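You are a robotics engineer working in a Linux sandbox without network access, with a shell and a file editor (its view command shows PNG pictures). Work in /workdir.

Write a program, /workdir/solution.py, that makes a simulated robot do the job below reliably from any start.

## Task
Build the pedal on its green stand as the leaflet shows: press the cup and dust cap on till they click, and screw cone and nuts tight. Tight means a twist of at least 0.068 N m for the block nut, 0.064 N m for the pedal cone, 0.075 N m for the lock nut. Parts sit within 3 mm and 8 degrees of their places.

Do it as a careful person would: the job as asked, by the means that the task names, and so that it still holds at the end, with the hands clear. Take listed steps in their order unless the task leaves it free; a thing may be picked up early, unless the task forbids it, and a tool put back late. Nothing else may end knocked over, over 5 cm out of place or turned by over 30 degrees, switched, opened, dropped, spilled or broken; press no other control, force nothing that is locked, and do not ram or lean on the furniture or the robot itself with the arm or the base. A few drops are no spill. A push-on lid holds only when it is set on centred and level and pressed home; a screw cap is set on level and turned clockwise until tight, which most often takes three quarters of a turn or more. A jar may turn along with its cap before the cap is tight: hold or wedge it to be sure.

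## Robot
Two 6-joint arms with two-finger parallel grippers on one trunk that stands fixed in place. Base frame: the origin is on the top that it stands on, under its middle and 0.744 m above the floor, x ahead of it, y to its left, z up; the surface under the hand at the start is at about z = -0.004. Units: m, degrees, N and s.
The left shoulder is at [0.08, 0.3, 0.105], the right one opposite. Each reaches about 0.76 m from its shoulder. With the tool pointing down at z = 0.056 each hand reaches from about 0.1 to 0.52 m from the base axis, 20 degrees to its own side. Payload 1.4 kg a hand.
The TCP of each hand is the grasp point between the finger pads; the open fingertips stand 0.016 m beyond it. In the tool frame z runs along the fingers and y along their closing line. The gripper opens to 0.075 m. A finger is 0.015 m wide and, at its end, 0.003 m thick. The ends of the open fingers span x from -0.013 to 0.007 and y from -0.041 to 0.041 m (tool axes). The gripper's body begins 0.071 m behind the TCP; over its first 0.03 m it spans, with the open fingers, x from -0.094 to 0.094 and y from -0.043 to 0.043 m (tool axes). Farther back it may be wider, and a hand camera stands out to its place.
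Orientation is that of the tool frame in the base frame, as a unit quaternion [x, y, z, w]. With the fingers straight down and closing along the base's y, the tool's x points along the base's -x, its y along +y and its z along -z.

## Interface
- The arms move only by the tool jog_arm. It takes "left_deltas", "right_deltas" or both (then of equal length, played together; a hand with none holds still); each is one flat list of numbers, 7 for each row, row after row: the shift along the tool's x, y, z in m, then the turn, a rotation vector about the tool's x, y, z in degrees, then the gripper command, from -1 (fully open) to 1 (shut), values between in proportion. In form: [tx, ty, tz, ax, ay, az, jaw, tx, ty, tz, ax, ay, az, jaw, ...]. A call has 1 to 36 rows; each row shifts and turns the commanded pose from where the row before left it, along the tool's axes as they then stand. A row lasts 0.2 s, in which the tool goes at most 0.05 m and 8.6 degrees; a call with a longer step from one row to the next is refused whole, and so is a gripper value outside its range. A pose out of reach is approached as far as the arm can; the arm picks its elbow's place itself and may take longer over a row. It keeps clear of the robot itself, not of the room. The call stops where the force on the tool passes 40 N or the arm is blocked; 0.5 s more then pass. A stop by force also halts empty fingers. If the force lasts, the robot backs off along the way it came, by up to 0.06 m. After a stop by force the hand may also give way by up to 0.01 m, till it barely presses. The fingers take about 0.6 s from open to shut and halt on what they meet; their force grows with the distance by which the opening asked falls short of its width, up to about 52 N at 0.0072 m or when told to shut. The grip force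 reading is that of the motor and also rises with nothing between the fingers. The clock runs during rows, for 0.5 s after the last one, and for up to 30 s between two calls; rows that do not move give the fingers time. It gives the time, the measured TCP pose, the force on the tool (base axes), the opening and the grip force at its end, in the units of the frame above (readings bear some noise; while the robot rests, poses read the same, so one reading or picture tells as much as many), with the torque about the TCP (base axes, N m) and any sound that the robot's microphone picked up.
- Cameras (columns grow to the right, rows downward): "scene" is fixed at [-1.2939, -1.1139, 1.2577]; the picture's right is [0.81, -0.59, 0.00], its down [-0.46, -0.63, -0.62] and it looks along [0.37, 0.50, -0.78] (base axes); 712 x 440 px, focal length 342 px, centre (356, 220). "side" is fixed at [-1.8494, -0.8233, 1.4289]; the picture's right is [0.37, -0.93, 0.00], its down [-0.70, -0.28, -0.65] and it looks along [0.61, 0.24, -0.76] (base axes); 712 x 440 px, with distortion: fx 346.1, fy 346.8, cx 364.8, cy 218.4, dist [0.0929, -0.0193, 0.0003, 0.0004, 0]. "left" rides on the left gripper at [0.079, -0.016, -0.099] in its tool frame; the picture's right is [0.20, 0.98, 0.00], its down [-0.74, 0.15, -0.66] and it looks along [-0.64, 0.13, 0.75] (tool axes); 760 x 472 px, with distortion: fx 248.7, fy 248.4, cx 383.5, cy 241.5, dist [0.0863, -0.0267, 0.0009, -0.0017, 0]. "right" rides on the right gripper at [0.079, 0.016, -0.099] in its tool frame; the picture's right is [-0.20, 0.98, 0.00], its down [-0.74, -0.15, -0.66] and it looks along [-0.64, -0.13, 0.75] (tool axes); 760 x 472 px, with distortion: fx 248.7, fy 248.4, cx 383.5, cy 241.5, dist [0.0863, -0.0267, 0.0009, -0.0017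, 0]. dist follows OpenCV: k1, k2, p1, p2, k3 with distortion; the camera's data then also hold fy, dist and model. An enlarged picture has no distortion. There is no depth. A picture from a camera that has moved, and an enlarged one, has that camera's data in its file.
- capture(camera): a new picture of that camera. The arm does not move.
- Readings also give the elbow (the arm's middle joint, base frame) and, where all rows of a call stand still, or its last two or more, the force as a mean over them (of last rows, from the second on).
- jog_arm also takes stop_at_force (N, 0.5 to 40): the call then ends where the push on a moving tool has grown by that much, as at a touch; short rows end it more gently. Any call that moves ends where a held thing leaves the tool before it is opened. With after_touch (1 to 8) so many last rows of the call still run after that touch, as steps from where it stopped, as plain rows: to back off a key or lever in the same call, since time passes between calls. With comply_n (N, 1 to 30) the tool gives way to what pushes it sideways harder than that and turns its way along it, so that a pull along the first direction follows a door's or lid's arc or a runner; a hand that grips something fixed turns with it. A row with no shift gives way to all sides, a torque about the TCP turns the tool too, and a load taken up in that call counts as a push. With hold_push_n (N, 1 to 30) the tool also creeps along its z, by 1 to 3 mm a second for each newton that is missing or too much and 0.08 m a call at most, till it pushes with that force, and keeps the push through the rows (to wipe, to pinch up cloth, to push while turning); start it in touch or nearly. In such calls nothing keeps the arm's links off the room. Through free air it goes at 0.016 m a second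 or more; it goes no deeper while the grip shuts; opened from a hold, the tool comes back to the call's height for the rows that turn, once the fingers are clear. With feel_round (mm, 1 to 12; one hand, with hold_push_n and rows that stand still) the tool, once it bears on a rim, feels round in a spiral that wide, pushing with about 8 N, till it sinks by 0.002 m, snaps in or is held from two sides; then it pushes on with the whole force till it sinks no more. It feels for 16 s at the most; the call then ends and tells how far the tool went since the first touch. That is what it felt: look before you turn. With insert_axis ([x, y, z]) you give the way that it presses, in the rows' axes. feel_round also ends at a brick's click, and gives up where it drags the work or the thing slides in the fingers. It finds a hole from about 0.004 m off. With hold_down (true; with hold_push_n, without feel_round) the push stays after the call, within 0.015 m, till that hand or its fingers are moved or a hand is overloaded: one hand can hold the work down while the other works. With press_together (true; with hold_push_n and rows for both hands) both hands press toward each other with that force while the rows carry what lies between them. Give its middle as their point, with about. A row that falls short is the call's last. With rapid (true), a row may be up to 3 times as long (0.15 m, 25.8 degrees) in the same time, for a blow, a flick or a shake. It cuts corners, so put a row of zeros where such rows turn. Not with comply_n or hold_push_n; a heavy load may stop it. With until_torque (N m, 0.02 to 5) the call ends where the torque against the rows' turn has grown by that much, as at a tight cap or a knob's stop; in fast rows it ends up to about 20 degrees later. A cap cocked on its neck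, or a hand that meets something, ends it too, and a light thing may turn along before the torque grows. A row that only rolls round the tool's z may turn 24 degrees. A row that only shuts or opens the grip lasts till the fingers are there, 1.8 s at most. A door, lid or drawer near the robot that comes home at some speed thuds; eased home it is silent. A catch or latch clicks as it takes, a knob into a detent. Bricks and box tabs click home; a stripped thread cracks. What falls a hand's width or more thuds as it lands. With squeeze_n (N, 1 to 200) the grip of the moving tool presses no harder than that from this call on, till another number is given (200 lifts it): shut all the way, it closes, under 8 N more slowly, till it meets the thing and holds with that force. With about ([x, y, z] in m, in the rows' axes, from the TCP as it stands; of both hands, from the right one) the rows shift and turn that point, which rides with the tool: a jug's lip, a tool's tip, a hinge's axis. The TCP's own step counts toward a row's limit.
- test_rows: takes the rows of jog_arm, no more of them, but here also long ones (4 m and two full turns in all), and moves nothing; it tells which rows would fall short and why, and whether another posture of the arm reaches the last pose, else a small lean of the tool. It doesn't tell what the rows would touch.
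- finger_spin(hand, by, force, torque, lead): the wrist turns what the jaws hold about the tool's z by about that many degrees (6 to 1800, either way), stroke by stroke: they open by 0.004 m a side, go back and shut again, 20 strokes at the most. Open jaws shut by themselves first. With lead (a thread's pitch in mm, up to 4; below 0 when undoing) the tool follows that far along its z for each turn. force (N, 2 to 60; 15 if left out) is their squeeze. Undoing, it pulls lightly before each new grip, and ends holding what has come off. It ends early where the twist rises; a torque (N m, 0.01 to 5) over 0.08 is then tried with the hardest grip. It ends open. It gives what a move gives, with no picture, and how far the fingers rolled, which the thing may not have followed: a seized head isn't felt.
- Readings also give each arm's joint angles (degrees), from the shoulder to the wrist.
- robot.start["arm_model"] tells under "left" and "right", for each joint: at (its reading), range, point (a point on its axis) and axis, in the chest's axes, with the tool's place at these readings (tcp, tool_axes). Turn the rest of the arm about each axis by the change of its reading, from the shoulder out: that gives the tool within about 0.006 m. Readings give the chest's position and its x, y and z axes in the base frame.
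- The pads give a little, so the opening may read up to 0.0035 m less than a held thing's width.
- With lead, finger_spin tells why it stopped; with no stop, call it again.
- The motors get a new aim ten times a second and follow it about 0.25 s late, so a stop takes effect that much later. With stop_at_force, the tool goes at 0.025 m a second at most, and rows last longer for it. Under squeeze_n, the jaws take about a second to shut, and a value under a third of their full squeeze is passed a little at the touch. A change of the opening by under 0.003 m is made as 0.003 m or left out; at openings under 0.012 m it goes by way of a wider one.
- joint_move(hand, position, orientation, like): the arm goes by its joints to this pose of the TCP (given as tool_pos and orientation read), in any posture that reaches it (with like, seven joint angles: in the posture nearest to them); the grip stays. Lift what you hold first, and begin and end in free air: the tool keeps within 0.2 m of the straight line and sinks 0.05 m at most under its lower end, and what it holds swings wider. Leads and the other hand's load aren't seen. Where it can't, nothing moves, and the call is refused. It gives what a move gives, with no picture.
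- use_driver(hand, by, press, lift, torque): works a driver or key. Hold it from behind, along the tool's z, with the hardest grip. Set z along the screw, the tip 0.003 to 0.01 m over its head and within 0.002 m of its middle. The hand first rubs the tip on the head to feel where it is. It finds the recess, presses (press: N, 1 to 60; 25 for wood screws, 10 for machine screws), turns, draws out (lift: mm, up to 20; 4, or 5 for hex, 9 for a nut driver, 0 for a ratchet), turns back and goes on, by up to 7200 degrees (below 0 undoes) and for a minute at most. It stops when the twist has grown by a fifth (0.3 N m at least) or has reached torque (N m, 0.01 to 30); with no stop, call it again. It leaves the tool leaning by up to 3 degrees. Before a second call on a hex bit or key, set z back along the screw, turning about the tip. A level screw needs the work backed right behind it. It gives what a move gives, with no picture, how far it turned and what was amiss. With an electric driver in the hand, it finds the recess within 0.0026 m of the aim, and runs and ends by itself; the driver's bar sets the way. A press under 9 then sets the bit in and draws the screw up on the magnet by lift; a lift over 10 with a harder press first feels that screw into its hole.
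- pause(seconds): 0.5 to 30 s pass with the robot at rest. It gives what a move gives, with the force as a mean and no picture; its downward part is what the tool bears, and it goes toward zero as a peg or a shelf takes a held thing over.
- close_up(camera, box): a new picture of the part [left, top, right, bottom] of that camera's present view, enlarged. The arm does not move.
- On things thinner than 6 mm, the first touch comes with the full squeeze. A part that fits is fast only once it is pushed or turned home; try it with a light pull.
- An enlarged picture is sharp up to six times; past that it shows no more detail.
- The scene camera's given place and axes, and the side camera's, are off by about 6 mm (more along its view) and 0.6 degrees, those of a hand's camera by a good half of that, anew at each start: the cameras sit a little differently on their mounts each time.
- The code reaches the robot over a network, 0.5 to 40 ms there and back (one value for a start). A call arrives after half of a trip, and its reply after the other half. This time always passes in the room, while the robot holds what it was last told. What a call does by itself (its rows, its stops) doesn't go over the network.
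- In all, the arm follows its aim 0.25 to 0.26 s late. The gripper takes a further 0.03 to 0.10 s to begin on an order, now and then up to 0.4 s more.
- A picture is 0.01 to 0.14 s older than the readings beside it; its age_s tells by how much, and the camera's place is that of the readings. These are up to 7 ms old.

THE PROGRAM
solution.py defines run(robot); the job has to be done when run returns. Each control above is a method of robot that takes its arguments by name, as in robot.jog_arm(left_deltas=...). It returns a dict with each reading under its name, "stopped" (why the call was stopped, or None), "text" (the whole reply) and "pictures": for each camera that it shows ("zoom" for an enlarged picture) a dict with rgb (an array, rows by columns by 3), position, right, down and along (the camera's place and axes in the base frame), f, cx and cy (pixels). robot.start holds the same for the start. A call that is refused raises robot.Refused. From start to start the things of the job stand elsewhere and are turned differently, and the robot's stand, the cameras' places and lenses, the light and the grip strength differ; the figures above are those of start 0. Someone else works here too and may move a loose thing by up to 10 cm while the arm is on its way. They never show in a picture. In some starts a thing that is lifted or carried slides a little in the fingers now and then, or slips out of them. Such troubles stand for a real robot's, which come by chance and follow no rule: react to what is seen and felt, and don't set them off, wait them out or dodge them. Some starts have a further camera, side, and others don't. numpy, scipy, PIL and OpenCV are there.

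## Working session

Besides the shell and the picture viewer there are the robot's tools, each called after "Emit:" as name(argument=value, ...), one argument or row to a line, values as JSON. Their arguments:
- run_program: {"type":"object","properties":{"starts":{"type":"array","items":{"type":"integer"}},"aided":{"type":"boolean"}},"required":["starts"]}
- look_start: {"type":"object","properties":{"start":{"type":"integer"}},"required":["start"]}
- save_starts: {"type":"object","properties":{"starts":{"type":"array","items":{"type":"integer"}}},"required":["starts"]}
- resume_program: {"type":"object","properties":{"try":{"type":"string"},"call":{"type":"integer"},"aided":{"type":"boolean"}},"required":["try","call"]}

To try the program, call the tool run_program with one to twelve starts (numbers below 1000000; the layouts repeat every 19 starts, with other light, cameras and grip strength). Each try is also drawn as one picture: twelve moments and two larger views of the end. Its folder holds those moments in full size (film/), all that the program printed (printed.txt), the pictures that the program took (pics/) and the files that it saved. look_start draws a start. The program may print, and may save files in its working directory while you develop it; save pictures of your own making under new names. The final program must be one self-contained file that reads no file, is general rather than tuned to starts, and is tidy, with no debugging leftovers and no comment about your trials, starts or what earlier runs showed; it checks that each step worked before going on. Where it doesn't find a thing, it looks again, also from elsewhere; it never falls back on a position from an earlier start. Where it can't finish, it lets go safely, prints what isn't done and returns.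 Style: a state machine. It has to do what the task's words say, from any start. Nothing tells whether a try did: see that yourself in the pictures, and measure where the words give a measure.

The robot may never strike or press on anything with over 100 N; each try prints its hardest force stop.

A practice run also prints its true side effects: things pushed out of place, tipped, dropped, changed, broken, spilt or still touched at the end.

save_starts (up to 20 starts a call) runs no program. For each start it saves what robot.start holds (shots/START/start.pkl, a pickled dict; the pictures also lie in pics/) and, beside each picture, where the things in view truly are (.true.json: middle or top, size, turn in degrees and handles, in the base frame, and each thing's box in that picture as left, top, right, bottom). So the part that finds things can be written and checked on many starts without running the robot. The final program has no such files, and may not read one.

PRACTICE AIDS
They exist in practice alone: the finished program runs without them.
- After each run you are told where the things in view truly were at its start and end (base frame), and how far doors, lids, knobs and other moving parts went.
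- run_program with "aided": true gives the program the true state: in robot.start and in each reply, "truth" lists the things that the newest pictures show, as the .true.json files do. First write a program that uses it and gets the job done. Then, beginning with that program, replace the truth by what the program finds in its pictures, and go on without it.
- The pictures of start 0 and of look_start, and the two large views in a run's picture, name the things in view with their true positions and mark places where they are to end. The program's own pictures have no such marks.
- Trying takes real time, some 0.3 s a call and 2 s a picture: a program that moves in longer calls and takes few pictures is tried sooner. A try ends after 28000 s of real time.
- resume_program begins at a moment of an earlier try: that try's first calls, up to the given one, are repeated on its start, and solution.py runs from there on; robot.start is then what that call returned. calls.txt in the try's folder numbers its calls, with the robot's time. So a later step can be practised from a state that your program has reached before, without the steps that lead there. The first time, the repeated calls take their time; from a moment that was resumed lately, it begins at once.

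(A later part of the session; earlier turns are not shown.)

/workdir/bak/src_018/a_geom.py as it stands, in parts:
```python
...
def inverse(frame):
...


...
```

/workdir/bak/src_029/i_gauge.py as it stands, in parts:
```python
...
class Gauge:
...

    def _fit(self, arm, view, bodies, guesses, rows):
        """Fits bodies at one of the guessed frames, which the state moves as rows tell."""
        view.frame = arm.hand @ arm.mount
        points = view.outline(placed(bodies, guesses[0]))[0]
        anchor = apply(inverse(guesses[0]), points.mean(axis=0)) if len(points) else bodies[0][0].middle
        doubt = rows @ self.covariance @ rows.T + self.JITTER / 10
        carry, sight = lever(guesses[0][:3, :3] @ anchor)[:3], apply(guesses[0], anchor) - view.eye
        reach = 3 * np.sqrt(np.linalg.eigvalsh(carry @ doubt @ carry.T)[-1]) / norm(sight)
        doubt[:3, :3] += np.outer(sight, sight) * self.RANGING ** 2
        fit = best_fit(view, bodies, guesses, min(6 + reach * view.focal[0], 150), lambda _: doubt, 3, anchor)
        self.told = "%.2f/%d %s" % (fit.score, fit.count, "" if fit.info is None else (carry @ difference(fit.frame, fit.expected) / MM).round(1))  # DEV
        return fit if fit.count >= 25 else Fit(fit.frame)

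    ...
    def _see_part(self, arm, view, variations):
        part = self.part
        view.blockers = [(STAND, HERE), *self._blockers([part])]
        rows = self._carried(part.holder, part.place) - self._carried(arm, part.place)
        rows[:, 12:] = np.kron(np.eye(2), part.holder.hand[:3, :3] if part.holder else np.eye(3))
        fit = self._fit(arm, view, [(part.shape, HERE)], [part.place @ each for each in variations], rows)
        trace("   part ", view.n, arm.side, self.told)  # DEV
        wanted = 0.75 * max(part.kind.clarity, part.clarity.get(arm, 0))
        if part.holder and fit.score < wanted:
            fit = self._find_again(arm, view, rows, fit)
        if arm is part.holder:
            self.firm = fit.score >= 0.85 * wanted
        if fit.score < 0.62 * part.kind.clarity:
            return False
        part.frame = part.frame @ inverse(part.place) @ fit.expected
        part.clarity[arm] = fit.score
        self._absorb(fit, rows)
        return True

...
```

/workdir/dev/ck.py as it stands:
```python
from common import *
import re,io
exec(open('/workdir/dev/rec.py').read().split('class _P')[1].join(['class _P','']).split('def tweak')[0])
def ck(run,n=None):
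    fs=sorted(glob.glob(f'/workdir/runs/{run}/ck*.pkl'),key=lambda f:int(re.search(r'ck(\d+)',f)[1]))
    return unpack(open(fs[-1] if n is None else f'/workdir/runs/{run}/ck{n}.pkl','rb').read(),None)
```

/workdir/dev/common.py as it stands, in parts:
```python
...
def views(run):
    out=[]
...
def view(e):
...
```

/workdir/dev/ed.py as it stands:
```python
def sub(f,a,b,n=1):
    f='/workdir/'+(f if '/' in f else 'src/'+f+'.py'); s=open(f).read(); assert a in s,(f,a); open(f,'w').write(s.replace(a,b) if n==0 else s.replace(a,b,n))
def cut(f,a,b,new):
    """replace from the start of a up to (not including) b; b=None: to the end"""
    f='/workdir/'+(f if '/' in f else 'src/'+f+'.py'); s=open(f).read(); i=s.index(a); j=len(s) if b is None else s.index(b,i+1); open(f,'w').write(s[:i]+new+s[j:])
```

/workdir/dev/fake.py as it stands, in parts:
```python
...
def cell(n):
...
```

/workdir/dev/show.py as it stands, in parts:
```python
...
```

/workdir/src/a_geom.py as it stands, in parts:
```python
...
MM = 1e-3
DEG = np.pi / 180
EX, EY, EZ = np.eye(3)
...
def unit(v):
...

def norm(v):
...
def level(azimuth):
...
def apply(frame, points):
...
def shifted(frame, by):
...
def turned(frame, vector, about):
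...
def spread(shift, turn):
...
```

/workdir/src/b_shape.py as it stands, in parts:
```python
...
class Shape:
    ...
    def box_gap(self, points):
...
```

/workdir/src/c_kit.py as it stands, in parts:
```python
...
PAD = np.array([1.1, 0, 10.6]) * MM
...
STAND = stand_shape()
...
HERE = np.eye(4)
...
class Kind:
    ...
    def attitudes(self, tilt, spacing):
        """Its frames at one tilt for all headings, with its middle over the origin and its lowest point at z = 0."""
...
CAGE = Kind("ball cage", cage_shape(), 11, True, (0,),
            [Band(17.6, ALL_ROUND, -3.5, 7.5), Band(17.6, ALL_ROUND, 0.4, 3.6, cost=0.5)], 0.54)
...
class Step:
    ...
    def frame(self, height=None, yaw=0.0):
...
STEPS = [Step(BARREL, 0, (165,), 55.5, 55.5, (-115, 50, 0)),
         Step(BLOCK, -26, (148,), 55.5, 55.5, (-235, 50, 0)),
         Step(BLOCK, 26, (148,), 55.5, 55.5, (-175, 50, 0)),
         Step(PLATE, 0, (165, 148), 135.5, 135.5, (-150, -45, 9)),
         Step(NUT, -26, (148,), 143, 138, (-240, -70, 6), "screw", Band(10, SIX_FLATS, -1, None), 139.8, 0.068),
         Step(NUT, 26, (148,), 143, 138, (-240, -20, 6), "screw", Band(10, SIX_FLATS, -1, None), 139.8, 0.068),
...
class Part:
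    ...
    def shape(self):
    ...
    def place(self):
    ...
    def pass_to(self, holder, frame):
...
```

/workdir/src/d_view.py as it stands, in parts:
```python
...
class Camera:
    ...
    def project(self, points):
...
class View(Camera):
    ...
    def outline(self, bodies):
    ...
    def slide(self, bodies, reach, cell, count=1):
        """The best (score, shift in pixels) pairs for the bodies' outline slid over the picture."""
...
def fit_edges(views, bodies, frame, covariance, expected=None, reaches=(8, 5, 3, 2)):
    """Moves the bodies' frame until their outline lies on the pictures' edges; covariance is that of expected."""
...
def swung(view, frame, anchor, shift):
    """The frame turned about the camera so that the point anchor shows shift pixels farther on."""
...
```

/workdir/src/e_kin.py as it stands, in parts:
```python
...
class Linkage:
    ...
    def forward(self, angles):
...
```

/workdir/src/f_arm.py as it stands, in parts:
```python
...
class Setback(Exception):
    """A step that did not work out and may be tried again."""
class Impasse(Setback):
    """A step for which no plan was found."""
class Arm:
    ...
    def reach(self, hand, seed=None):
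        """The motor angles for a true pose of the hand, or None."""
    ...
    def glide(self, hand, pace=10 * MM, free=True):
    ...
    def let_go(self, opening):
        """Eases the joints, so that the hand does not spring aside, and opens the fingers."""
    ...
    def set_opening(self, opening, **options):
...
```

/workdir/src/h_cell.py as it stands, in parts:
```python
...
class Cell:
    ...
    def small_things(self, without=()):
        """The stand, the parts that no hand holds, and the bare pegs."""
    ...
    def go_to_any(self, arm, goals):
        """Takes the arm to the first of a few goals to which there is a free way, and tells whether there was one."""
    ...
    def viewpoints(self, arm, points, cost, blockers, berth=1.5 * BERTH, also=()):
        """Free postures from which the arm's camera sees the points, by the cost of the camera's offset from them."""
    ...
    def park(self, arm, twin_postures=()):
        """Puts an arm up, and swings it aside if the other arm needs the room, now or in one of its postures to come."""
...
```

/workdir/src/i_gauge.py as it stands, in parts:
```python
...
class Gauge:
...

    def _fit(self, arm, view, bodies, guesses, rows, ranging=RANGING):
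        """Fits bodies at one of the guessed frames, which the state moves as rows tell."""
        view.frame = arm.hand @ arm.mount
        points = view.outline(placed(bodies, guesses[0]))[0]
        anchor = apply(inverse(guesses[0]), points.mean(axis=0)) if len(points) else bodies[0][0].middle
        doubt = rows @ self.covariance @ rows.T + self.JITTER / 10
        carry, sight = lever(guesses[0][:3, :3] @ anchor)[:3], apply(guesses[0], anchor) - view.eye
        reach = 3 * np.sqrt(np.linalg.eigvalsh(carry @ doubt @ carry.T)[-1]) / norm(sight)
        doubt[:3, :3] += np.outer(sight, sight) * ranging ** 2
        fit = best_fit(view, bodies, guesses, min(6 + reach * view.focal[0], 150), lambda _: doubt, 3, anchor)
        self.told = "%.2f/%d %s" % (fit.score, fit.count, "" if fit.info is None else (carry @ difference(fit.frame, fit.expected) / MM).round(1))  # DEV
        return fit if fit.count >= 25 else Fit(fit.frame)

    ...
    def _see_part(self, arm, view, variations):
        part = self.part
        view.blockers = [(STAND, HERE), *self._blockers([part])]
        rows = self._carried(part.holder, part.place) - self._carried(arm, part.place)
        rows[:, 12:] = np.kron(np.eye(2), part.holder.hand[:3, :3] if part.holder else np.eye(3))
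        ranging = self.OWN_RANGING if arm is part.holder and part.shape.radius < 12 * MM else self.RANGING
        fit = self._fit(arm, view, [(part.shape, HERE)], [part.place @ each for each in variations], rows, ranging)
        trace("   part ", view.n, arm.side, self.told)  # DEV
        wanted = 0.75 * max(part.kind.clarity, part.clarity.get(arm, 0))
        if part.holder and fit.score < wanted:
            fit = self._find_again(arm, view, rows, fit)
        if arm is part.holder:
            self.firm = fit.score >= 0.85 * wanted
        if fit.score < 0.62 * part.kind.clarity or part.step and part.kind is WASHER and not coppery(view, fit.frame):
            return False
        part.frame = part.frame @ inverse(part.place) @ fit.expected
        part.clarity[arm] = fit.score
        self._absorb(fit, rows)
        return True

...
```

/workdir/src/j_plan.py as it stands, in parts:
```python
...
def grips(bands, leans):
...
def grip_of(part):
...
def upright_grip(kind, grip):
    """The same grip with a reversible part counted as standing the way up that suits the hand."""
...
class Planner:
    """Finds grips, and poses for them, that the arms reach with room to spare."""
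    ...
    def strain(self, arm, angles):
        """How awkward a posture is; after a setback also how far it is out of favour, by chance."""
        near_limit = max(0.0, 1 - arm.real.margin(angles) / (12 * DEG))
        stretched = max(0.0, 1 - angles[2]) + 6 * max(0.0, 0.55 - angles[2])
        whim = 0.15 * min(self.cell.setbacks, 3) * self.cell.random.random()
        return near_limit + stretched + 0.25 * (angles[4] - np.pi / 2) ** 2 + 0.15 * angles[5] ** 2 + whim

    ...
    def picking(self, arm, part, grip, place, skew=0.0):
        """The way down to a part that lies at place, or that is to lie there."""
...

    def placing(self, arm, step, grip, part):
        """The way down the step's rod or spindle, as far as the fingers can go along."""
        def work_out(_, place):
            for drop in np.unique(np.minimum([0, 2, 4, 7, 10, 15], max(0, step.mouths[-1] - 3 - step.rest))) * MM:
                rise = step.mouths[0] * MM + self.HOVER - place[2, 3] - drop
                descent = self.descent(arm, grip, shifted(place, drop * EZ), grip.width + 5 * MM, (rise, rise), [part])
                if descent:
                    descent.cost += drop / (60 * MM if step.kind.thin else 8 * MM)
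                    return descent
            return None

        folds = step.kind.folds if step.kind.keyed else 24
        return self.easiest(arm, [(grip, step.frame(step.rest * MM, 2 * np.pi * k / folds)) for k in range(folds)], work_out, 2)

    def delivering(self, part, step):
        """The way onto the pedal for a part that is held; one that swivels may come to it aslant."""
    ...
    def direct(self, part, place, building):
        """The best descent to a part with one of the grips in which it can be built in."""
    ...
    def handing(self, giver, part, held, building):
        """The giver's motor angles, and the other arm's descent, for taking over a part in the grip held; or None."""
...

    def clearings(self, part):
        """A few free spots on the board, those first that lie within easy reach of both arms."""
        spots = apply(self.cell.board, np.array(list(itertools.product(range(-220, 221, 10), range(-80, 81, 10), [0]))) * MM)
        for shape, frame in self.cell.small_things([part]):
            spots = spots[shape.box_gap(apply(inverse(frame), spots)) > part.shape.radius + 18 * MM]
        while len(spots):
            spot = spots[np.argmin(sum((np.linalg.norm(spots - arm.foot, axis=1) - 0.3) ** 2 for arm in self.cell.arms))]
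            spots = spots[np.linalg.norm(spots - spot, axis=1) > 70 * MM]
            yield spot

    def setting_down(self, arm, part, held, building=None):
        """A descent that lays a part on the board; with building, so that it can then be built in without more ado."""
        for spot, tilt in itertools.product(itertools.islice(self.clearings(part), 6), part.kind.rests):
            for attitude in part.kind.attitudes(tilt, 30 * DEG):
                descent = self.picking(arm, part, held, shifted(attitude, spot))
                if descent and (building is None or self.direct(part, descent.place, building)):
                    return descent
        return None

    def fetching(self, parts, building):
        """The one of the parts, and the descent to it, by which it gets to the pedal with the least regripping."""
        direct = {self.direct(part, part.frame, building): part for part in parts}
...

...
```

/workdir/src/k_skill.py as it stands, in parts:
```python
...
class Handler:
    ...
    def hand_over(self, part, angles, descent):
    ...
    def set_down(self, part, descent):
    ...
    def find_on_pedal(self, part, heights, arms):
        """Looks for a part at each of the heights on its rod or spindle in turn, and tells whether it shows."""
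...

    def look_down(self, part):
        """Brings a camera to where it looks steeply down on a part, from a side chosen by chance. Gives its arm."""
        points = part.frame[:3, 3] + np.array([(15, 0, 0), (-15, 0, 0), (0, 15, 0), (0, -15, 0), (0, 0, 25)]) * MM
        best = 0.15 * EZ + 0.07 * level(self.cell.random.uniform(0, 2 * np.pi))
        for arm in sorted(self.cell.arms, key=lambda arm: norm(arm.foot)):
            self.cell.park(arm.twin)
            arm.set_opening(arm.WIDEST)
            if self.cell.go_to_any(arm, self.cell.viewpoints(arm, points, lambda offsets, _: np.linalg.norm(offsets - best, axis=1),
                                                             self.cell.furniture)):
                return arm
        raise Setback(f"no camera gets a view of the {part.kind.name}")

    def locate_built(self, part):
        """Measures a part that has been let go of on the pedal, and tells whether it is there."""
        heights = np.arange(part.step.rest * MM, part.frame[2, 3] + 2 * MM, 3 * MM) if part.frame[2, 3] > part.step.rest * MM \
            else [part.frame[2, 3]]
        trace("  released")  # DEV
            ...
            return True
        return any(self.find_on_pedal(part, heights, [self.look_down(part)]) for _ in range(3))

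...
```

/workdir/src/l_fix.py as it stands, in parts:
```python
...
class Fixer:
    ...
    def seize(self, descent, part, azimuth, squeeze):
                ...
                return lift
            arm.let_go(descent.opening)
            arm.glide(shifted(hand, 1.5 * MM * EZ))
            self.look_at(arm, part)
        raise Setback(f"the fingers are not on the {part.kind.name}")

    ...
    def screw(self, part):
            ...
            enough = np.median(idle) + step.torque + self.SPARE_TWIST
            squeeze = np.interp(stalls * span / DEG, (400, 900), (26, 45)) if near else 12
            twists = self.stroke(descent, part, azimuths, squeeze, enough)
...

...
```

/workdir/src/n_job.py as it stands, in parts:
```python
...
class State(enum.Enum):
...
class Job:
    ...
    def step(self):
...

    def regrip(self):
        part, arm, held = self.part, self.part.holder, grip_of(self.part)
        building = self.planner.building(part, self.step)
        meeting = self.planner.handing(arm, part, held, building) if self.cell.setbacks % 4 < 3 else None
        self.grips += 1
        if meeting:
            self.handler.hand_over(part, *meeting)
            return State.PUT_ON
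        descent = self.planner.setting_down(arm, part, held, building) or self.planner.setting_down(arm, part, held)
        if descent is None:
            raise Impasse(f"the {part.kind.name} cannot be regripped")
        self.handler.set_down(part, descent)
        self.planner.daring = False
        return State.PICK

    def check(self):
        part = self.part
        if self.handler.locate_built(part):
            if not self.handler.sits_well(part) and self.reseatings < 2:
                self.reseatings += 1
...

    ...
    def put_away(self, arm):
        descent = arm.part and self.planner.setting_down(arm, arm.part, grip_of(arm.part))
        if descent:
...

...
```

View /workdir/pics/m.png

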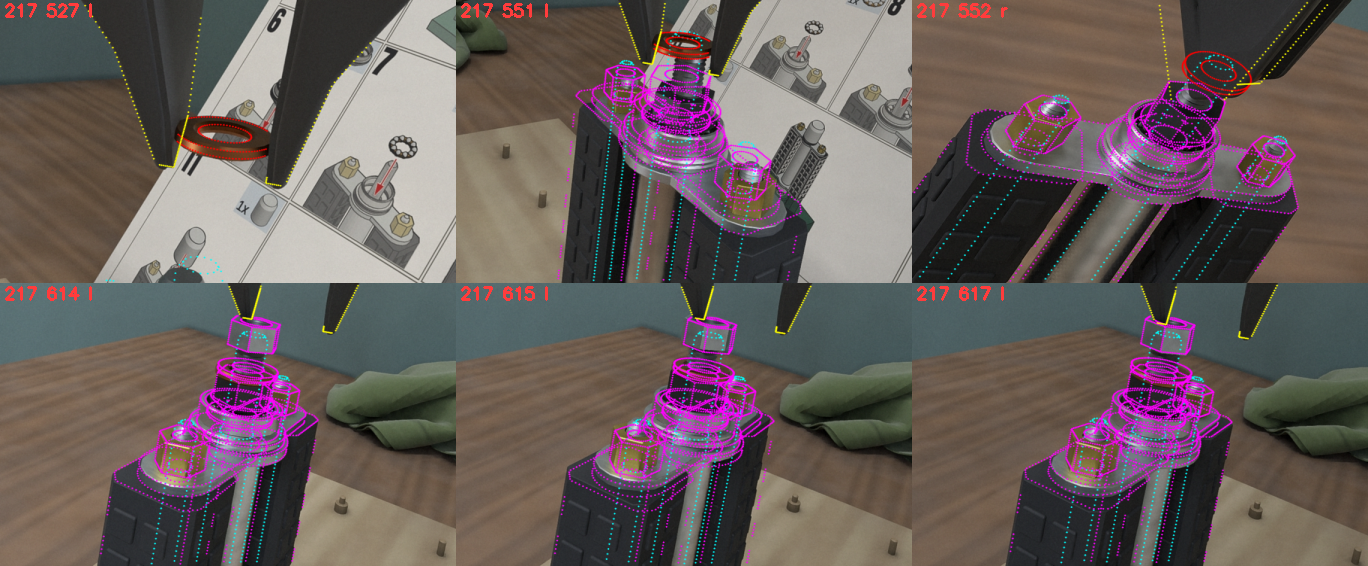

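```bash
cd /workdir/dev && F='grep -v -e patch -e test_rows -e crept'; $F ../runs/033_start210/log.txt | sed -n '/== PICK ball cage/,/== PUT_ON/p' | cut -c1-130 | head -30; $F ../runs/033_start205/log.txt | sed -n '/== PICK dust cap/,/== REGRIP/p' | cut -c1-130 | head -40; $F ../runs/033_start217/log.txt | grep -B5 "SETBACK PICK Setback" | cut -c1-140; grep -B3 REPOST ../runs/033_start214/log.txt | cut -c1-100
```

```text
[1125 1654s 3477w 231c p303] == PICK ball cage
   part  303 left 0.69/234 [-0.7  3.2  0.3]
   part  304 left 0.54/210 [ 0.8 -0.7 -0.3]
   part  305 left 0.52/202 [ 0.9 -1.  -0.5]
   part  306 left 0.50/200 [-0.7  1.2  0.2]
   part  307 left 0.50/200 [ 0.7 -0.1 -0.1]
   part  308 left 0.50/200 [ 0.   0.4 -0.1]
  grasp left [-0.13  0.07 -0.98 13.36  0.84 20.01] width 0.0168 0.0176 14.8
   part  309 left 0.51/148 [ 0.9  2.  -1.1]
  hold True 0.0168 [ 3.88  0.21 12.96] [-0.63 -0.02 -0.78]
[1167 1709s 3532w 240c p310] == PUT_ON ball cage
[1219 1771s 3628w 254c p328] == PICK ball cage
   part  328 left 0.49/197 [-4.5 -2.8  2.7]
   part  329 left 0.49/177 [-0.6 -1.6 -1.1]
   part  330 left 0.54/165 [-0.5 -0.6 -1. ]
   part  331 left 0.52/165 [-0.6  0.8  0.6]
   part  332 left 0.52/163 [-0.1 -0.4  0. ]
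   part  333 left 0.51/166 [-0.9  0.5  0. ]
  grasp left [ 0.59  1.07 -0.55  4.43 -0.18  7.56] width 0.0211 0.0176 15.1
[1247 1813s 3676w 264c p334] SETBACK PICK Setback('the fingers missed the ball cage')
[1247 1813s 3676w 264c p334] == RECOVER ball cage
[1252 1821s 3689w 264c p334] == DECIDE ball cage
[1252 1821s 3689w 264c p334] == CHECK ball cage
  released
   pedal 334 left 0.54/746 [-1.7  2.   0.1]
   part  334 left 0.55/122 [ 0.3  0.  -1.6]
  at [ -0.24  -0.23 140.69] lean [0.75 1.03] yaw -40.6 in hand [ -0.24  -0.23 140.69] [0.01 0.02 1.  ]
[1256 1830s 3696w 265c p335] == NEXT_STEP ball cage
[1256 1830s 3696w 265c p335] == DECIDE cone
[1256 1830s 3696w 265c p335] == PICK cone
[1934 2751s 5333w 384c p497] == PICK dust cap
   part  497 right 0.79/292 [-0.   2.3 -1.9]
   part  498 right 0.06/251 [-1.  -0.3 -0.8]
   part  499 right 0.08/232 [12.1 13.8 11.1]
[1944 2772s 5355w 392c p500] SETBACK PICK Setback('the dust cap is not where it was')
[1944 2772s 5355w 392c p500] == RECOVER dust cap
[1949 2781s 5359w 392c p500] == DECIDE dust cap
[1949 2781s 5359w 392c p500] == FIND dust cap
  visit [0.28 0.12 0.01] right 340
  FOUND dust cap [333.14  80.32  -1.94] [-0.9   0.43 -0.01]
[1958 2792s 5372w 395c p505] == PICK dust cap
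[1958 2792s 5375w 398c p505] SETBACK PICK Impasse('no arm can take the dust cap')
[1958 2792s 5375w 398c p505] == RECOVER dust cap
  sight 505 left 0.67 [-0.1 -1.   0.1 -0.  -0.2  0.1]
  stand moved 0.6676966942061365 [ 0.01  0.83  0.    0.    0.   -0.14]
[1967 2810s 5388w 399c p506] == DECIDE dust cap
[1967 2810s 5388w 399c p506] == FIND dust cap
  visit [0.36 0.08 0.01] right 340
  FOUND dust cap [331.71  84.42  -3.34] [-0.9   0.44 -0.01]
[1995 2832s 5411w 402c p518] == PICK dust cap
   part  518 right 0.65/306 [ 3.6 -4.3 -2.8]
   part  519 right 0.70/303 [-0.1  0.3 -0.3]
   part  520 right 0.73/302 [0.1 0.5 0.2]
   part  521 right 0.73/302 [-0.  -0.   0.4]
  grasp right [-0.25 -0.18  0.07 -0.07 -0.28  0.87] width 0.0248 0.026000000000000002 20.8
   part  523 right 0.70/264 [ 0.2  0.6 -0.4]
  hold True 0.0248 [14.92 -0.42 15.73] [-0.94  0.   -0.35]
[2018 2861s 5443w 406c p524] == PUT_ON dust cap
   part  524 right 0.79/264 [-0.3 -0.   0.1]
  hold True 0.0248 [14.77 -0.38 15.8 ] [-0.94  0.01 -0.34]
   part  526 right 0.64/263 [-0.5  0.   0.2]
   pedal 525 left 0.57/487 [ 1.5  0.1 -0.2]
   part  525 left 0.78/136 [ 3.3  2.9 -2. ]
   pedal 526 right 0.35/431 [3.6 0.6 0.1]
  at [  3.64  -1.25 185.77] lean [-0.82  0.49] yaw 180.0 in hand [14.86 -0.33 15.55] [-0.94  0.   -0.34]
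   part  528 right 0.69/263 [-0.6  0.   0.3]
   pedal 527 left 0.57/476 [ 0.   0.1 -0.1]
   part  527 left 0.74/148 [ 0.8  1.4 -1.8]
   pedal 528 right 0.41/378 [ 0.7  0.6 -0.7]
  at [ -2.87  -1.16 170.89] lean [ 0.85 -0.45] yaw -179.5 in hand [14.84 -0.24 15.3 ] [-0.94  0.   -0.34]
  FOUND tread block [-334.53  -43.95    2.5 ] [-0.95  0.3   0.02]
[374 528s 884w 127c p116] == PICK tread block
   part  116 left 0.52/210 [-6.6  1.5 10. ]
   part  117 left 0.53/191 [-5.1  4.9 -0.9]
  short [  6.4   73.31  22.25  26.88  77.5  -11.34] [  6.28  74.51  17.94  29.35  77.46 -10.71]
[393 587s 1129w 252c p118] SETBACK PICK Setback('the left arm has fallen short')
--
[713 1002s 1901w 462c p203] == DECIDE block nut
[713 1002s 1901w 462c p203] == PICK block nut
   part  203 left 0.20/202 [-5.7  4.7  7. ]
   part  204 left 0.85/202 [-9.   6.8 13.1]
  short [ 9.14 69.04 20.48 44.43 83.98 -8.25] [ 8.89 65.44 25.99 42.33 83.45 -8.89]
[724 1027s 1927w 469c p205] SETBACK PICK Setback('the left arm has fallen short')
   slid? 366 right 0.44/79 [-1.1 -0.3 -0.1]
   pedal 363 left 0.62/562 [-0.2  0.9 -0.6]
  at [  2.47   1.26 178.99] lean [-0.12  1.06] yaw 15.0 in hand [ 4.79  0.18 15.74] [-0.61 -0.01 -0.
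  REPOST
--
   slid? 370 right 0.44/116 [-2.1  1.5 -1.6]
   pedal 369 left 0.62/565 [-0.1  0.5 -0.3]
  at [  2.53   1.   179.13] lean [-0.18  1.24] yaw 14.7 in hand [ 4.81  0.18 15.74] [-0.61 -0.01 -0.
  REPOST
--
   slid? 452 right 0.48/53 [-0.2 -0.6 -2.4]
   pedal 451 left 0.65/500 [-0.1  0.8 -0.6]
  at [ -0.47   0.95 186.55] lean [1.18 2.97] yaw 15.9 in hand [ 1.7  -0.2  11.82] [-0.61  0.03 -0.8 
  REPOST
```

```bash
cd /workdir/dev && for f in ../runs/03[13]*/log.txt; do echo -n "$(echo $f | sed 's/.*start//;s/.log.txt//') "; sed -n '/== PUT_ON ball cage/,/== NEXT_STEP/p' $f | grep -A14 -B1 "== CHECK" | grep -E "part|  at" | sed 's/ lean.*//;s/  */ /g' | tr '\n' ' ' | cut -c1-230; echo; done; PYTHONPATH=.:$PYTHONPATH python3 ov.py 033_start210 327 334 -s0.9 -c2
```

```text
190  at [ -1.22 0.5 146.87]  part 366 left 0.66/142 [-0.3 0.2 -1.2]  at [ -0.51 0.11 140.83] 

191  at [ -0.03 0.03 150.13]  part 395 left 0.57/120 [ 0.1 -0.4 -0.4]  at [ -0.01 -0.44 140.76] 

192  at [ -0.5 1.67 152.33]  part 570 left 0.58/77 [ 0.4 -0.3 -3. ]  at [ -0.21 0.11 140.69] 

194  at [ 0.87 1.54 151.06]  part 355 left 0.50/53 [ 1.6 -0.2 -1.8]  at [ 0.3 0.01 141.09] 

195  at [ -0.6 -0.12 151.16]  part 385 left 0.54/115 [ 0.2 0.1 -0.2]  at [ 0.22 0.01 140.85] 

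196  at [ 0.08 0.24 152.27]  part 426 left 0.78/210 [ 0.1 -0.3 0.4]  at [ 0.1 -0.22 141.01] 

197  at [ -0.1 2.01 151.89]  part 368 left 0.51/109 [ 0.2 0.2 -0.2]  at [ 0.28 0.17 140.83] 

198  at [ 0.33 0.41 151.22]  part 359 left 0.60/129 [ 0. 0.4 -1.3]  at [ 0.26 0.47 140.82] 

199  at [ 0.33 0.57 150.7 ]  part 377 left 0.60/128 [ 0.1 -0. -0.1]  at [ 0.07 -0.02 140.98] 

200  at [ -0.41 0.94 151.18]  part 408 left 0.53/100 [-0.4 0.3 -0.5]  at [ -0.5 0.24 140.69] 

201  at [ 0.99 -0.29 151.6 ]  part 320 left 0.53/106 [-1.3 0.7 1.5]  at [ -0.34 0.58 140.87] 

204 
205  at [ 1.13 0.01 150.87]  part 364 left 0.61/116 [ 0. 0.3 -1.3]  at [ -0.31 0.13 140.76] 

206  at [ -1.51 0.68 151.65]  part 324 left 0.68/126 [-0. 0.3 -2.2]  at [ 0.17 0.47 140.83] 

208  at [ 0.03 1.66 157.24]  part 612 right 0.55/101 [ 0.9 -0.2 -0.6]  at [ 0.77 -0.18 140.37] 

209 
210  at [ -0.48 -0.71 154.85]  part 325 left 0.00/1   at [ 0. 0. 141.]  part 326 left 0.00/1   at [ 0. 0. 144.]  part 327 left 0.78/240 [-1.3 3.5 16.9]  at [ -0.32 0.82 147.54]  part 328 left 0.49/197 [-4.5 -2.8 2.7]  part 329 left 0.

211  at [ 0.09 0.35 150.73]  part 399 left 0.61/134 [-0.2 0.1 -0.3]  at [ -0.09 0.02 141. ] 

212  at [ -0.06 -0.4 149.78]  part 315 left 0.56/121 [-0.8 0.9 2.1]  at [ -0.62 0.53 140.98] 

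213  at [ 0.94 -0.48 151.78]  part 341 left 0.64/130 [ 0. 0.3 -0.7]  at [ -0.1 0.43 140.83] 

214  at [ -1.16 -0.82 149.92]  part 390 left 0.55/114 [-0.4 -0.4 -0.2]  at [ -0.42 -0.38 140.7 ] 

215  at [ 1.1 0.42 150.94]  part 365 left 0.48/91 [ 1. -0.1 -0.3]  at [ 0.82 -0.02 140.43] 

216  at [ -0.3 0.66 150.98]  part 446 left 0.55/113 [ 1.4 -0.1 2.1]  at [ 0.35 0.14 140.97] 

217  at [ -0.96 -0.55 150.24]  part 447 left 0.71/123 [-0.7 -0.8 1. ]  at [ -0.66 -0.63 140.9 ] 
```

View /workdir/pics/m.png

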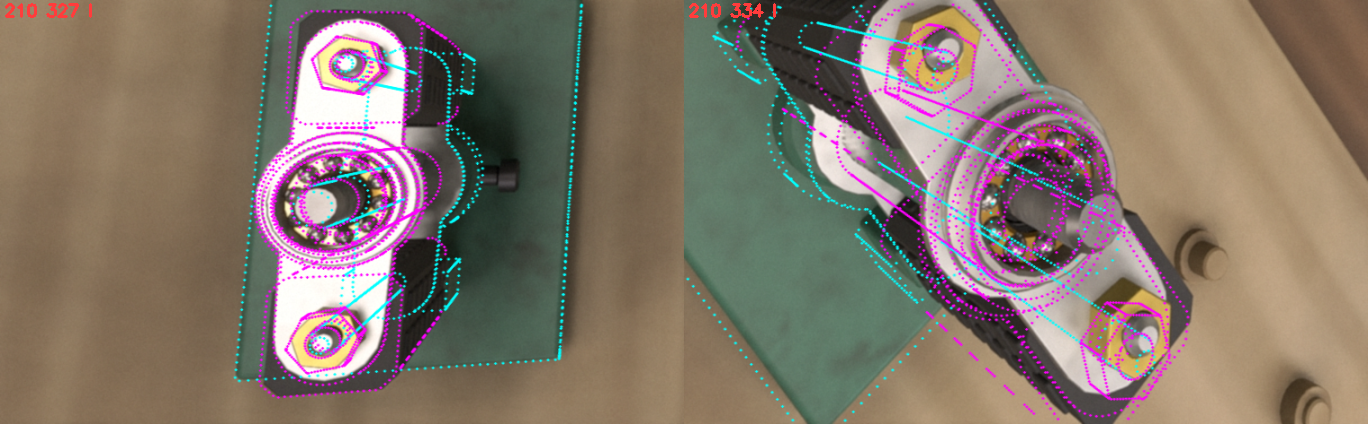

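```bash
cd /workdir/dev && sed -n 25,146p ../src/b_shape.py; sed -n '/^def hidden/,$p' ../src/b_shape.py | head -40; grep -A8 "== CHECK ball cage" ../runs/033_start210/log.txt | head -12 | cut -c1-100
```

```text
    def _fractions(self, length, least=1):
        count = max(least, round(length / self.step))
        return (np.arange(count) + 0.5) / count

    def line(self, start, end):
        start, end = np.array(start, float), np.array(end, float)
        return self._edge(start + self._fractions(norm(end - start))[:, None] * (end - start), end - start)

    def ring(self, radius, z, x=0.0, start=0.0, sweep=2 * np.pi):
        angle = start + sweep * self._fractions(sweep * radius, round(2 * sweep))
        c, s = np.cos(angle), np.sin(angle)
        return self._edge(np.c_[x + radius * c, radius * s, z + 0 * c], np.c_[-s, c, 0 * c])

    def solid(self, corners):
        corners = np.array(corners, float) * MM
        self.pieces.append(ConvexHull(corners))
        self.hulls.append(np.unique(self.pieces[-1].equations.round(7), axis=0))
        self.corners = np.vstack([self.corners, corners])
        return self

    def lathe(self, profile, x=0.0, smooth=()):
        """A round body from (radius, z) pairs, bottom up; at the pairs numbered in smooth no edge shows."""
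        angle = np.arange(16) * np.pi / 8
        for i, (radius, z) in enumerate(profile):
            if i not in smooth:
                self.ring(radius, z, x)
        for (r0, z0), (r1, z1) in zip(profile, profile[1:]):
            if z1 > z0:
                self.cones.append((x, r0, z0, r1, z1))
                self.solid([(x + r * np.cos(a), r * np.sin(a), z) for r, z in ((r0, z0), (r1, z1)) for a in angle])
        return self

    def tube(self, inner, outer, low, high):
        self.cones.append((0, outer, low, outer, high))
        for pair in itertools.pairwise(np.linspace(0, 2 * np.pi, 13)):
            self.solid([r * level(angle) + z * EZ for angle in pair for r in (inner + 0.2, outer) for z in (low, high)])
        return self.ring(outer, low).ring(outer, high).ring(inner, high)

    def ball(self, centre, radius):
        self.balls.append((centre, radius))
        return self.solid(centre + radius * unit([n for n in itertools.product((-1, 0, 1), repeat=3) if any(n)]))

    def prism(self, polygon, low, high, upright_edges=True):
        for a, b in zip(polygon, np.roll(polygon, 1, axis=0)):
            self.line((*a, low), (*b, low)).line((*a, high), (*b, high))
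            if upright_edges:
                self.line((*a, low), (*a, high))
        return self.solid([(*p, z) for p in polygon for z in (low, high)])

    def edges(self, eye):
        """Points and tangents of the fixed edges and of the round sides' outline as seen from eye."""
        points, tangents = [self.points], [self.tangents]
        for x, r0, z0, r1, z1 in self.cones:
            to_eye = eye / MM - (x, 0, z0)
            cosine = (r0 + (r1 - r0) * to_eye[2] / (z1 - z0)) / max(norm(to_eye[:2]), 1e-6)
            if abs(cosine) < 1:
                along = self._fractions(np.hypot(r1 - r0, z1 - z0))[:, None]
                for sign in (-1, 1):
                    out = level(heading(to_eye) + sign * np.arccos(cosine))
                    start, end = r0 * out + (x, 0, z0), r1 * out + (x, 0, z1)
                    points.append((start + along * (end - start)) * MM)
                    tangents.append(np.tile(unit(end - start), (len(along), 1)))
        for centre, radius in self.balls:
            axes = upright(eye / MM - centre)
            out = np.array([level(angle) for angle in np.arange(8) * np.pi / 4]) @ axes.T
            points.append((centre + radius * out) * MM)
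            tangents.append(np.cross(axes[:, 2], out))
        ribs = sorted(self.ribs, key=lambda rib: wrap(heading(eye / MM - rib[0]) - heading(eye)))
        for rib in ribs[:1] + ribs[-1:]:
            points.append(rib * MM)
            tangents.append(np.tile(EZ, (len(rib), 1)))
        return np.vstack(points), np.vstack(tangents)

    @cached_property
    def box(self):
        return self.corners.min(axis=0), self.corners.max(axis=0)

    @cached_property
    def middle(self):
        return sum(self.box) / 2

    @cached_property
    def radius(self):
        return float(np.linalg.norm(self.corners - self.middle, axis=1).max())

    @cached_property
    def bevelled(self):
        """The pieces' planes, with further ones that touch their sharp corners."""
        normals = unit([n for n in itertools.product((-1, 0, 1), repeat=3) if 0 < np.count_nonzero(n) < 3])
        return [np.vstack([planes, np.c_[normals, -(normals @ piece.points.T).max(axis=1)]])
                for planes, piece in zip(self.hulls, self.pieces)]

    @cached_property
    def wires(self):
        """Points along all edges of the convex pieces."""
        spacing, points = np.clip(self.radius / 16, 3 * MM, 15 * MM), [self.corners]
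        for hull in self.pieces:
            for face, corners in enumerate(hull.simplices):
                for k, neighbour in enumerate(hull.neighbors[face]):
                    if neighbour > face and hull.equations[face, :3] @ hull.equations[neighbour, :3] < 0.999:
                        start, end = hull.points[np.delete(corners, k)]
                        points.append(np.linspace(start, end, int(norm(end - start) / spacing) + 2)[1:-1])
        points = np.vstack(points)
        return points[np.unique(np.round(2 * points / spacing), axis=0, return_index=True)[1]]

    def hides(self, points, eye, margin):
        """Which of the points this solid, grown by margin, hides from eye."""
        result = np.zeros(len(points), bool)
        sight = eye - points
        nearest = np.clip(((self.middle - points) * sight).sum(axis=1) / (sight ** 2).sum(axis=1), 0, 1)
        passing = np.linalg.norm(points + nearest[:, None] * sight - self.middle, axis=1) < self.radius + margin
        points = points[passing]
        for hull in self.hulls if len(points) else ():
            near = points @ hull[:, :3].T + hull[:, 3] - margin
            rise = hull[:, :3] @ eye + hull[:, 3] - margin - near
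            rise[np.abs(rise) < 1e-12] = 1e-12
            crossing = -near / rise
            enter = np.where(rise < 0, crossing, 0.0).max(axis=1, initial=0.0)
            leave = np.where(rise > 0, crossing, 1.0).min(axis=1, initial=1.0)
            result[passing] |= enter < leave
        return result

def hidden(points, eye, bodies, margin):
    """Which of the points the bodies, a list of (shape, pose), hide from eye."""
    result = np.zeros(len(points), bool)
    for shape, frame in bodies:
        back = inverse(frame)
        result |= shape.hides(apply(back, points), apply(back, eye), margin)
    return result


def visible_edges(bodies, eye, blockers=()):
    """Edge points and tangents of the bodies that neither they nor the blockers hide."""
    points, tangents = [], []
    for shape, frame in bodies:
        p, t = shape.edges(apply(inverse(frame), eye))
        points.append(apply(frame, p))
        tangents.append(t @ frame[:3, :3].T)
    points, tangents = np.vstack(points), np.vstack(tangents)
    for group, margin in ((bodies, -0.08 * MM), (blockers, 0.4 * MM)):
        shown = ~hidden(points, eye, group, margin)
        points, tangents = points[shown], tangents[shown]
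    return points, tangents


def clearance(bodies, others, enough):
    """The least distance between two lists of bodies, or enough if it is more than that."""
    for shape, frame in bodies:
        for other, other_frame in others:
            between = inverse(other_frame) @ frame
            if other.box_gap(apply(between, shape.middle)) - shape.radius < max(enough, 0):
                enough = other.gap(apply(between, shape.wires), enough)
                enough = shape.gap(apply(inverse(between), other.wires), enough)
    return enough


def tightness(*pairs):
    """How far (bodies, others, least, ample) fall short of ample room in mm; None if any has less than the least."""
    total = 0.0
    for bodies, others, least, ample in pairs:
        room = clearance(bodies, others, ample * MM) / MM
        if room < least:
[1211 1756s 3614w 251c p325] == CHECK ball cage
  released
   pedal 325 left 0.69/1074 [-2.3  1.8  0.7]
   part  325 left 0.00/1 
  at [  0.   0. 141.] lean [0. 0.] yaw -32.6 in hand [  0.   0. 141.] [0. 0. 1.]
   pedal 326 left 0.63/1119 [-0.4  0.3  1.1]
   part  326 left 0.00/1 
  at [  0.   0. 144.] lean [0. 0.] yaw -32.6 in hand [  0.   0. 144.] [0. 0. 1.]
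   pedal 327 left 0.70/1045 [-0.2  0.1  0.2]
--
[1252 1821s 3689w 264c p334] == CHECK ball cage
  released
```

```bash
cd /workdir/dev && cat > /tmp/q.py <<'E'
from common import *
V={e['n']:e for e in views('033_start210')}
for n in (325,326,327):
    e=V[n]; v=view(e); F=e['parts'][7][1]; print(n,v.eye/MM,F[:3,3]/MM,v.focal,v.project(F[:3,3]),v.size)
    v.blockers+=[(STAND,HERE)]+[(s.kind.shape,p[1]) for s,p in zip(STEPS,e['parts']) if p[1] is not None and s.kind is not CAGE]
    print(len(v.outline([(CAGE.shape,F)])[0]), v.slide([(CAGE.shape,F)],40,2,3))
    D=spread(np.array([.7,.7,2.2])*MM,np.array([2,2,5])*DEG)
    for r in ((5,),(5,4),(5,4,4),(5,4,4,3,2)):
        f=fit_edges([v],[(CAGE.shape,HERE)],swung(v,F,F[:3,3],v.slide([(CAGE.shape,F)],40,2,3)[0][1]),D,F,r); print(r,f.score,f.count,f.frame[:3,3]/MM)
E
PYTHONPATH=.:$PYTHONPATH python3 /tmp/q.py
```

```text
325 [-16.81  42.1  402.63] [  0.   0. 141.] [1262.6 1262.6] [[388.76 248.19]] [760 473]
210 [(0.718376100063324, array([-16,  16])), (0.6629499793052673, array([-6, 12])), (0.49883556365966797, array([-24,  -6]))]
(5,) 0.6531276622693084 146 [ -2.71   2.27 142.26]
(5, 4) 0.6685211979326114 149 [ -2.69   2.25 142.14]
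(5, 4, 4) 0.6796677371415258 147 [ -2.69   2.25 142.16]
(5, 4, 4, 3, 2) 0.6575340261175663 143 [ -2.6    2.12 141.25]
326 [-14.51  41.43 402.79] [  0.   0. 144.] [1273.5 1273.5] [[389.27 248.66]] [760 473]
222 [(0.7421892285346985, array([-8,  8])), (0.4986244738101959, array([-16, -16])), (0.49324244260787964, array([24,  4]))]
(5,) 0.5184163243050394 118 [ -0.63   0.24 139.37]
(5, 4) 0.5449822203714633 131 [ -0.41  -0.16 137.32]
(5, 4, 4) 0.0 1 [ -0.41  -0.16 137.32]
(5, 4, 4, 3, 2) 0.0 1 [ -0.41  -0.16 137.32]
327 [-14.49  41.54 402.27] [  0.   0. 147.] [1260.2 1260.2] [[389.68 246.54]] [760 473]
221 [(0.7558069825172424, array([-10,   6])), (0.5293977856636047, array([ 12, -10])), (0.517139732837677, array([22,  4]))]
(5,) 0.6002487778998181 208 [ -0.85   1.04 144.38]
(5, 4) 0.5771617873955872 160 [ -0.83   1.06 144.08]
(5, 4, 4) 0.5324852894782408 144 [ -0.77   0.99 143.59]
(5, 4, 4, 3, 2) 0.5123982298740045 134 [ -0.8    0.73 143.73]
```

```bash
cd /workdir/dev && cat > /tmp/e.py <<'E'
from ed import *
# looking down
sub('k_skill','''        return any(self.find_on_pedal(part, heights, [self.look_down(part)]) for _ in range(3))''',
'''        return any(self.find_on_pedal(part, tried, [self.look_down(part)]) for tried in (heights[:1], heights[:1], heights, heights))''')
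cut('k_skill','    def look_down(','    def locate_built(','''    def look_down(self, part):
        """Brings a camera to where it looks steeply down on a part, from a side chosen by chance. Gives its arm."""
        def cost(offsets, _):
            too_steep = unit(offsets)[:, 2] > np.cos(16 * DEG)  # to tell the part's height
            return np.linalg.norm(offsets - best, axis=1) + 0.1 * too_steep

        points = part.frame[:3, 3] + np.array([(15, 0, 0), (-15, 0, 0), (0, 15, 0), (0, -15, 0), (0, 0, 25)]) * MM
        best = 0.15 * EZ + 0.07 * level(self.cell.random.uniform(0, 2 * np.pi))
        for arm in sorted(self.cell.arms, key=lambda arm: norm(arm.foot)):
            self.cell.park(arm.twin)
            arm.set_opening(arm.WIDEST)
            if self.cell.go_to_any(arm, self.cell.viewpoints(arm, points, cost, self.cell.furniture)):
                return arm
        raise Setback(f"no camera gets a view of the {part.kind.name}")

''')
# ranging
sub('i_gauge','def _fit(self, arm, view, bodies, guesses, rows, ranging=RANGING):','def _fit(self, arm, view, bodies, guesses, rows):')
sub('i_gauge','np.outer(sight, sight) * ranging ** 2','np.outer(sight, sight) * self.RANGING ** 2')
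sub('i_gauge','''        ranging = self.OWN_RANGING if arm is part.holder and part.shape.radius < 12 * MM else self.RANGING
        fit = self._fit(arm, view, [(part.shape, HERE)], [part.place @ each for each in variations], rows, ranging)
''','''        fit = self._fit(arm, view, [(part.shape, HERE)], [part.place @ each for each in variations], rows)
        if fit.score and arm is part.holder and part.shape.radius < 12 * MM:
            sight = np.r_[apply(fit.frame, part.shape.middle) - view.eye, 0, 0, 0]
            fit.doubt = fit.doubt + np.outer(sight, sight) * self.OWN_RANGING ** 2
''')
# screwing
sub('c_kit','139.8,','139.4,',0)
sub('l_fix','''            arm.let_go(descent.opening)
            arm.glide(shifted(hand, 1.5 * MM * EZ))
''','''            if arm.width < descent.grip.width:
                break
            arm.let_go(descent.opening)
            arm.glide(shifted(hand, 1.5 * MM * EZ))
''')
sub('l_fix','''np.interp(stalls * span / DEG, (400, 900), (26, 45)) if near else 12''','''np.interp(stalls * span / DEG, (400, 900), (0.34, 0.52)) / descent.grip.width if near else 12''')
# reach
sub('j_plan','''stretched = max(0.0, 1 - angles[2]) + 6 * max(0.0, 0.55 - angles[2])''','''stretched = np.interp(angles[2] / DEG, (0, 32, 48, 57), (5, 1.2, 0.16, 0))''')
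# regripping
cut('j_plan','    def setting_down(','    def fetching(','''    def setting_down(self, arm, part, held, building=None, drop=0.0):
        """A descent that lays a part on the board; with building, so that it can then be built in without more ado."""
        for spot, tilt in itertools.product(itertools.islice(self.clearings(part), 6), part.kind.rests):
            for attitude in part.kind.attitudes(tilt, 30 * DEG):
                descent = self.picking(arm, part, held, shifted(attitude, spot + drop * EZ))
                if descent and (building is None or self.direct(part, descent.place, building)):
                    return descent
        return None

    def putting_away(self, part):
        """Any descent that lays a held part on the board, from just above it if the fingertips reach under the part."""
        descents = (self.setting_down(part.holder, part, grip_of(part), drop=drop * MM) for drop in (0, 4, 8))
        return next(filter(None, descents), None)

''')
cut('n_job','    def regrip(','    def check(','''    def regrip(self):
        part, arm, held = self.part, self.part.holder, grip_of(self.part)
        building = self.planner.building(part, self.step)
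        meeting = self.planner.handing(arm, part, held, building) if self.cell.setbacks % 4 < 3 else None
        descent = None if meeting else self.planner.setting_down(arm, part, held, building) or self.planner.setting_down(arm, part, held)
        if not (meeting or descent):  # the other hand may hold it anyhow, to hand it back in a better grip
            anyhow = [(arm.twin, grip) for grip in grips(part.kind.bands, Planner.LEANS + Planner.ODD_LEANS)]
            meeting, descent = self.planner.handing(arm, part, held, anyhow), self.planner.putting_away(part)
        if not (meeting or descent):
            raise Impasse(f"the {part.kind.name} cannot be regripped")
        self.grips += 1
        if meeting:
            self.handler.hand_over(part, *meeting)
            return State.PUT_ON
        self.handler.set_down(part, descent)
        self.planner.daring = False
        return State.PICK

''')
sub('n_job','''self.planner.setting_down(arm, arm.part, grip_of(arm.part))''','''self.planner.putting_away(arm.part)''')
E
PYTHONPATH=. python3 /tmp/e.py; cat > /tmp/q.py <<'E'
from ck import *
def lean(g): return round(np.degrees(np.arctan2(-g.frame[0,2],-g.frame[2,2])))
j=ck('033_start209',552); c=j.cell; P=j.planner; a=c.arms[1]; p=a.part; s=j.step
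t=time.time(); d=P.putting_away(p); print('away',d and d.place[:3,3],time.time()-t)
m=P.handing(a,p,grip_of(p),[(a.twin,g) for g in grips(p.kind.bands,P.LEANS+P.ODD_LEANS)]); d=m[1]; print(lean(d.grip),d.grip.band,d.cost,time.time()-t)
g=upright_grip(p.kind,d.grip); p.pass_to(d.arm,g.frame); p.band=g.band
b=P.building(p,s); print([(x.side[0],lean(g),g.band.x,float(round(g.cost,1))) for x,g in b[:8]])
m=P.handing(d.arm,p,grip_of(p),b); d=m[1]; g=upright_grip(p.kind,d.grip); print(lean(g),d.cost,time.time()-t)
p.pass_to(d.arm,g.frame); p.band=g.band; d=P.delivering(p,s); print(d.above/DEG)
E
PYTHONPATH=.:$PYTHONPATH python3 /tmp/q.py
```

```text
away None 0.15578198432922363
-165 Band(width=18.4, turns=(0, 180), lowest=-5, highest=7.5, x=21, cost=0) 0.6257323094197118 11.478054523468018
[('r', 35, -21, 0.6), ('r', 42, 21, 0.7), ('r', 42, -21, 0.7), ('r', 50, -21, 0.8), ('r', 50, 21, 0.8), ('r', 60, -21, 1.0), ('r', 60, 21, 1.1), ('r', 70, -21, 1.1)]
42 1.4933931815476251 23.065389394760132
[53.33 19.19 69.97 50.08 93.01 10.88]
```

```bash
cd /workdir/dev && cat > /tmp/e.py <<'E'
from ed import *
sub('j_plan','''                    descent.cost += drop / (60 * MM if step.kind.thin else 8 * MM)
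''','''                    descent.cost += drop / (60 * MM if step.kind.thin else 8 * MM) + 0.5 * (not self.forgiving(descent))
''')
sub('j_plan','''    def placing(''','''    def forgiving(self, descent):
        """Whether the start of a descent stays within reach if the part turns a little between the pads."""
        hand = descent.arm.real.forward(descent.above)
        return all(descent.arm.reach(turned(hand, hand[:3, 1] * turn * DEG, apply(hand, PAD)), descent.above) is not None
                   for turn in (-7, 7))

    def placing(''')
cut('j_plan','    def clearings(','    def setting_down(','''    def clearings(self, part):
        """Free spots on the board, those first that are roomy and lie within easy reach of both arms."""
        spots = apply(self.cell.board, np.array(list(itertools.product(range(-230, 231, 10), range(-80, 81, 10), [0]))) * MM)
        room = np.min([shape.box_gap(apply(inverse(frame), spots)) for shape, frame in self.cell.small_things([part])], axis=0)
        room -= part.shape.radius
        cost = sum((np.linalg.norm(spots - arm.foot, axis=1) - 0.3) ** 2 for arm in self.cell.arms) + (room < 18 * MM)
        spots = spots[[index for index in np.argsort(cost) if room[index] > 3 * MM]]
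        while len(spots):
            yield spots[0]
            spots = spots[np.linalg.norm(spots - spots[0], axis=1) > 50 * MM]

''')
sub('j_plan','itertools.islice(self.clearings(part), 6)','itertools.islice(self.clearings(part), 8)')
E
PYTHONPATH=. python3 /tmp/e.py; sed -i 's/^t=time.time(); d=P.putting/print([(x\/MM).round() for x in P.clearings(p)]); &/' /tmp/q.py; PYTHONPATH=.:$PYTHONPATH python3 /tmp/q.py
```

```text
[array([-90., -80.,   0.]), array([210., -80.,   0.]), array([140., -80.,   0.]), array([200.,   0.,   0.]), array([140.,   0.,   0.]), array([ 80., -80.,   0.]), array([70., 80.,  0.]), array([ 20., -80.,   0.]), array([-50.,  80.,   0.]), array([-100.,  -30.,    0.]), array([-140.,   10.,    0.]), array([-180.,  -80.,    0.]), array([-190.,  -20.,    0.])]
away [ 0.21 -0.08  0.01] 1.163886308670044
-165 Band(width=18.4, turns=(0, 180), lowest=-5, highest=7.5, x=-21, cost=0) 0.4305075668245933 12.583117246627808
[('r', 42, -21, 0.6), ('r', 50, 21, 0.8), ('r', 50, -21, 0.8), ('r', 60, 21, 1.0), ('r', 60, -21, 1.1), ('r', 35, -21, 1.1), ('r', 70, -21, 1.2), ('r', 70, 21, 1.2)]
50 1.2097909384015892 22.703121423721313
[53.64 11.42 84.66 35.18 93.81 10.66]
```

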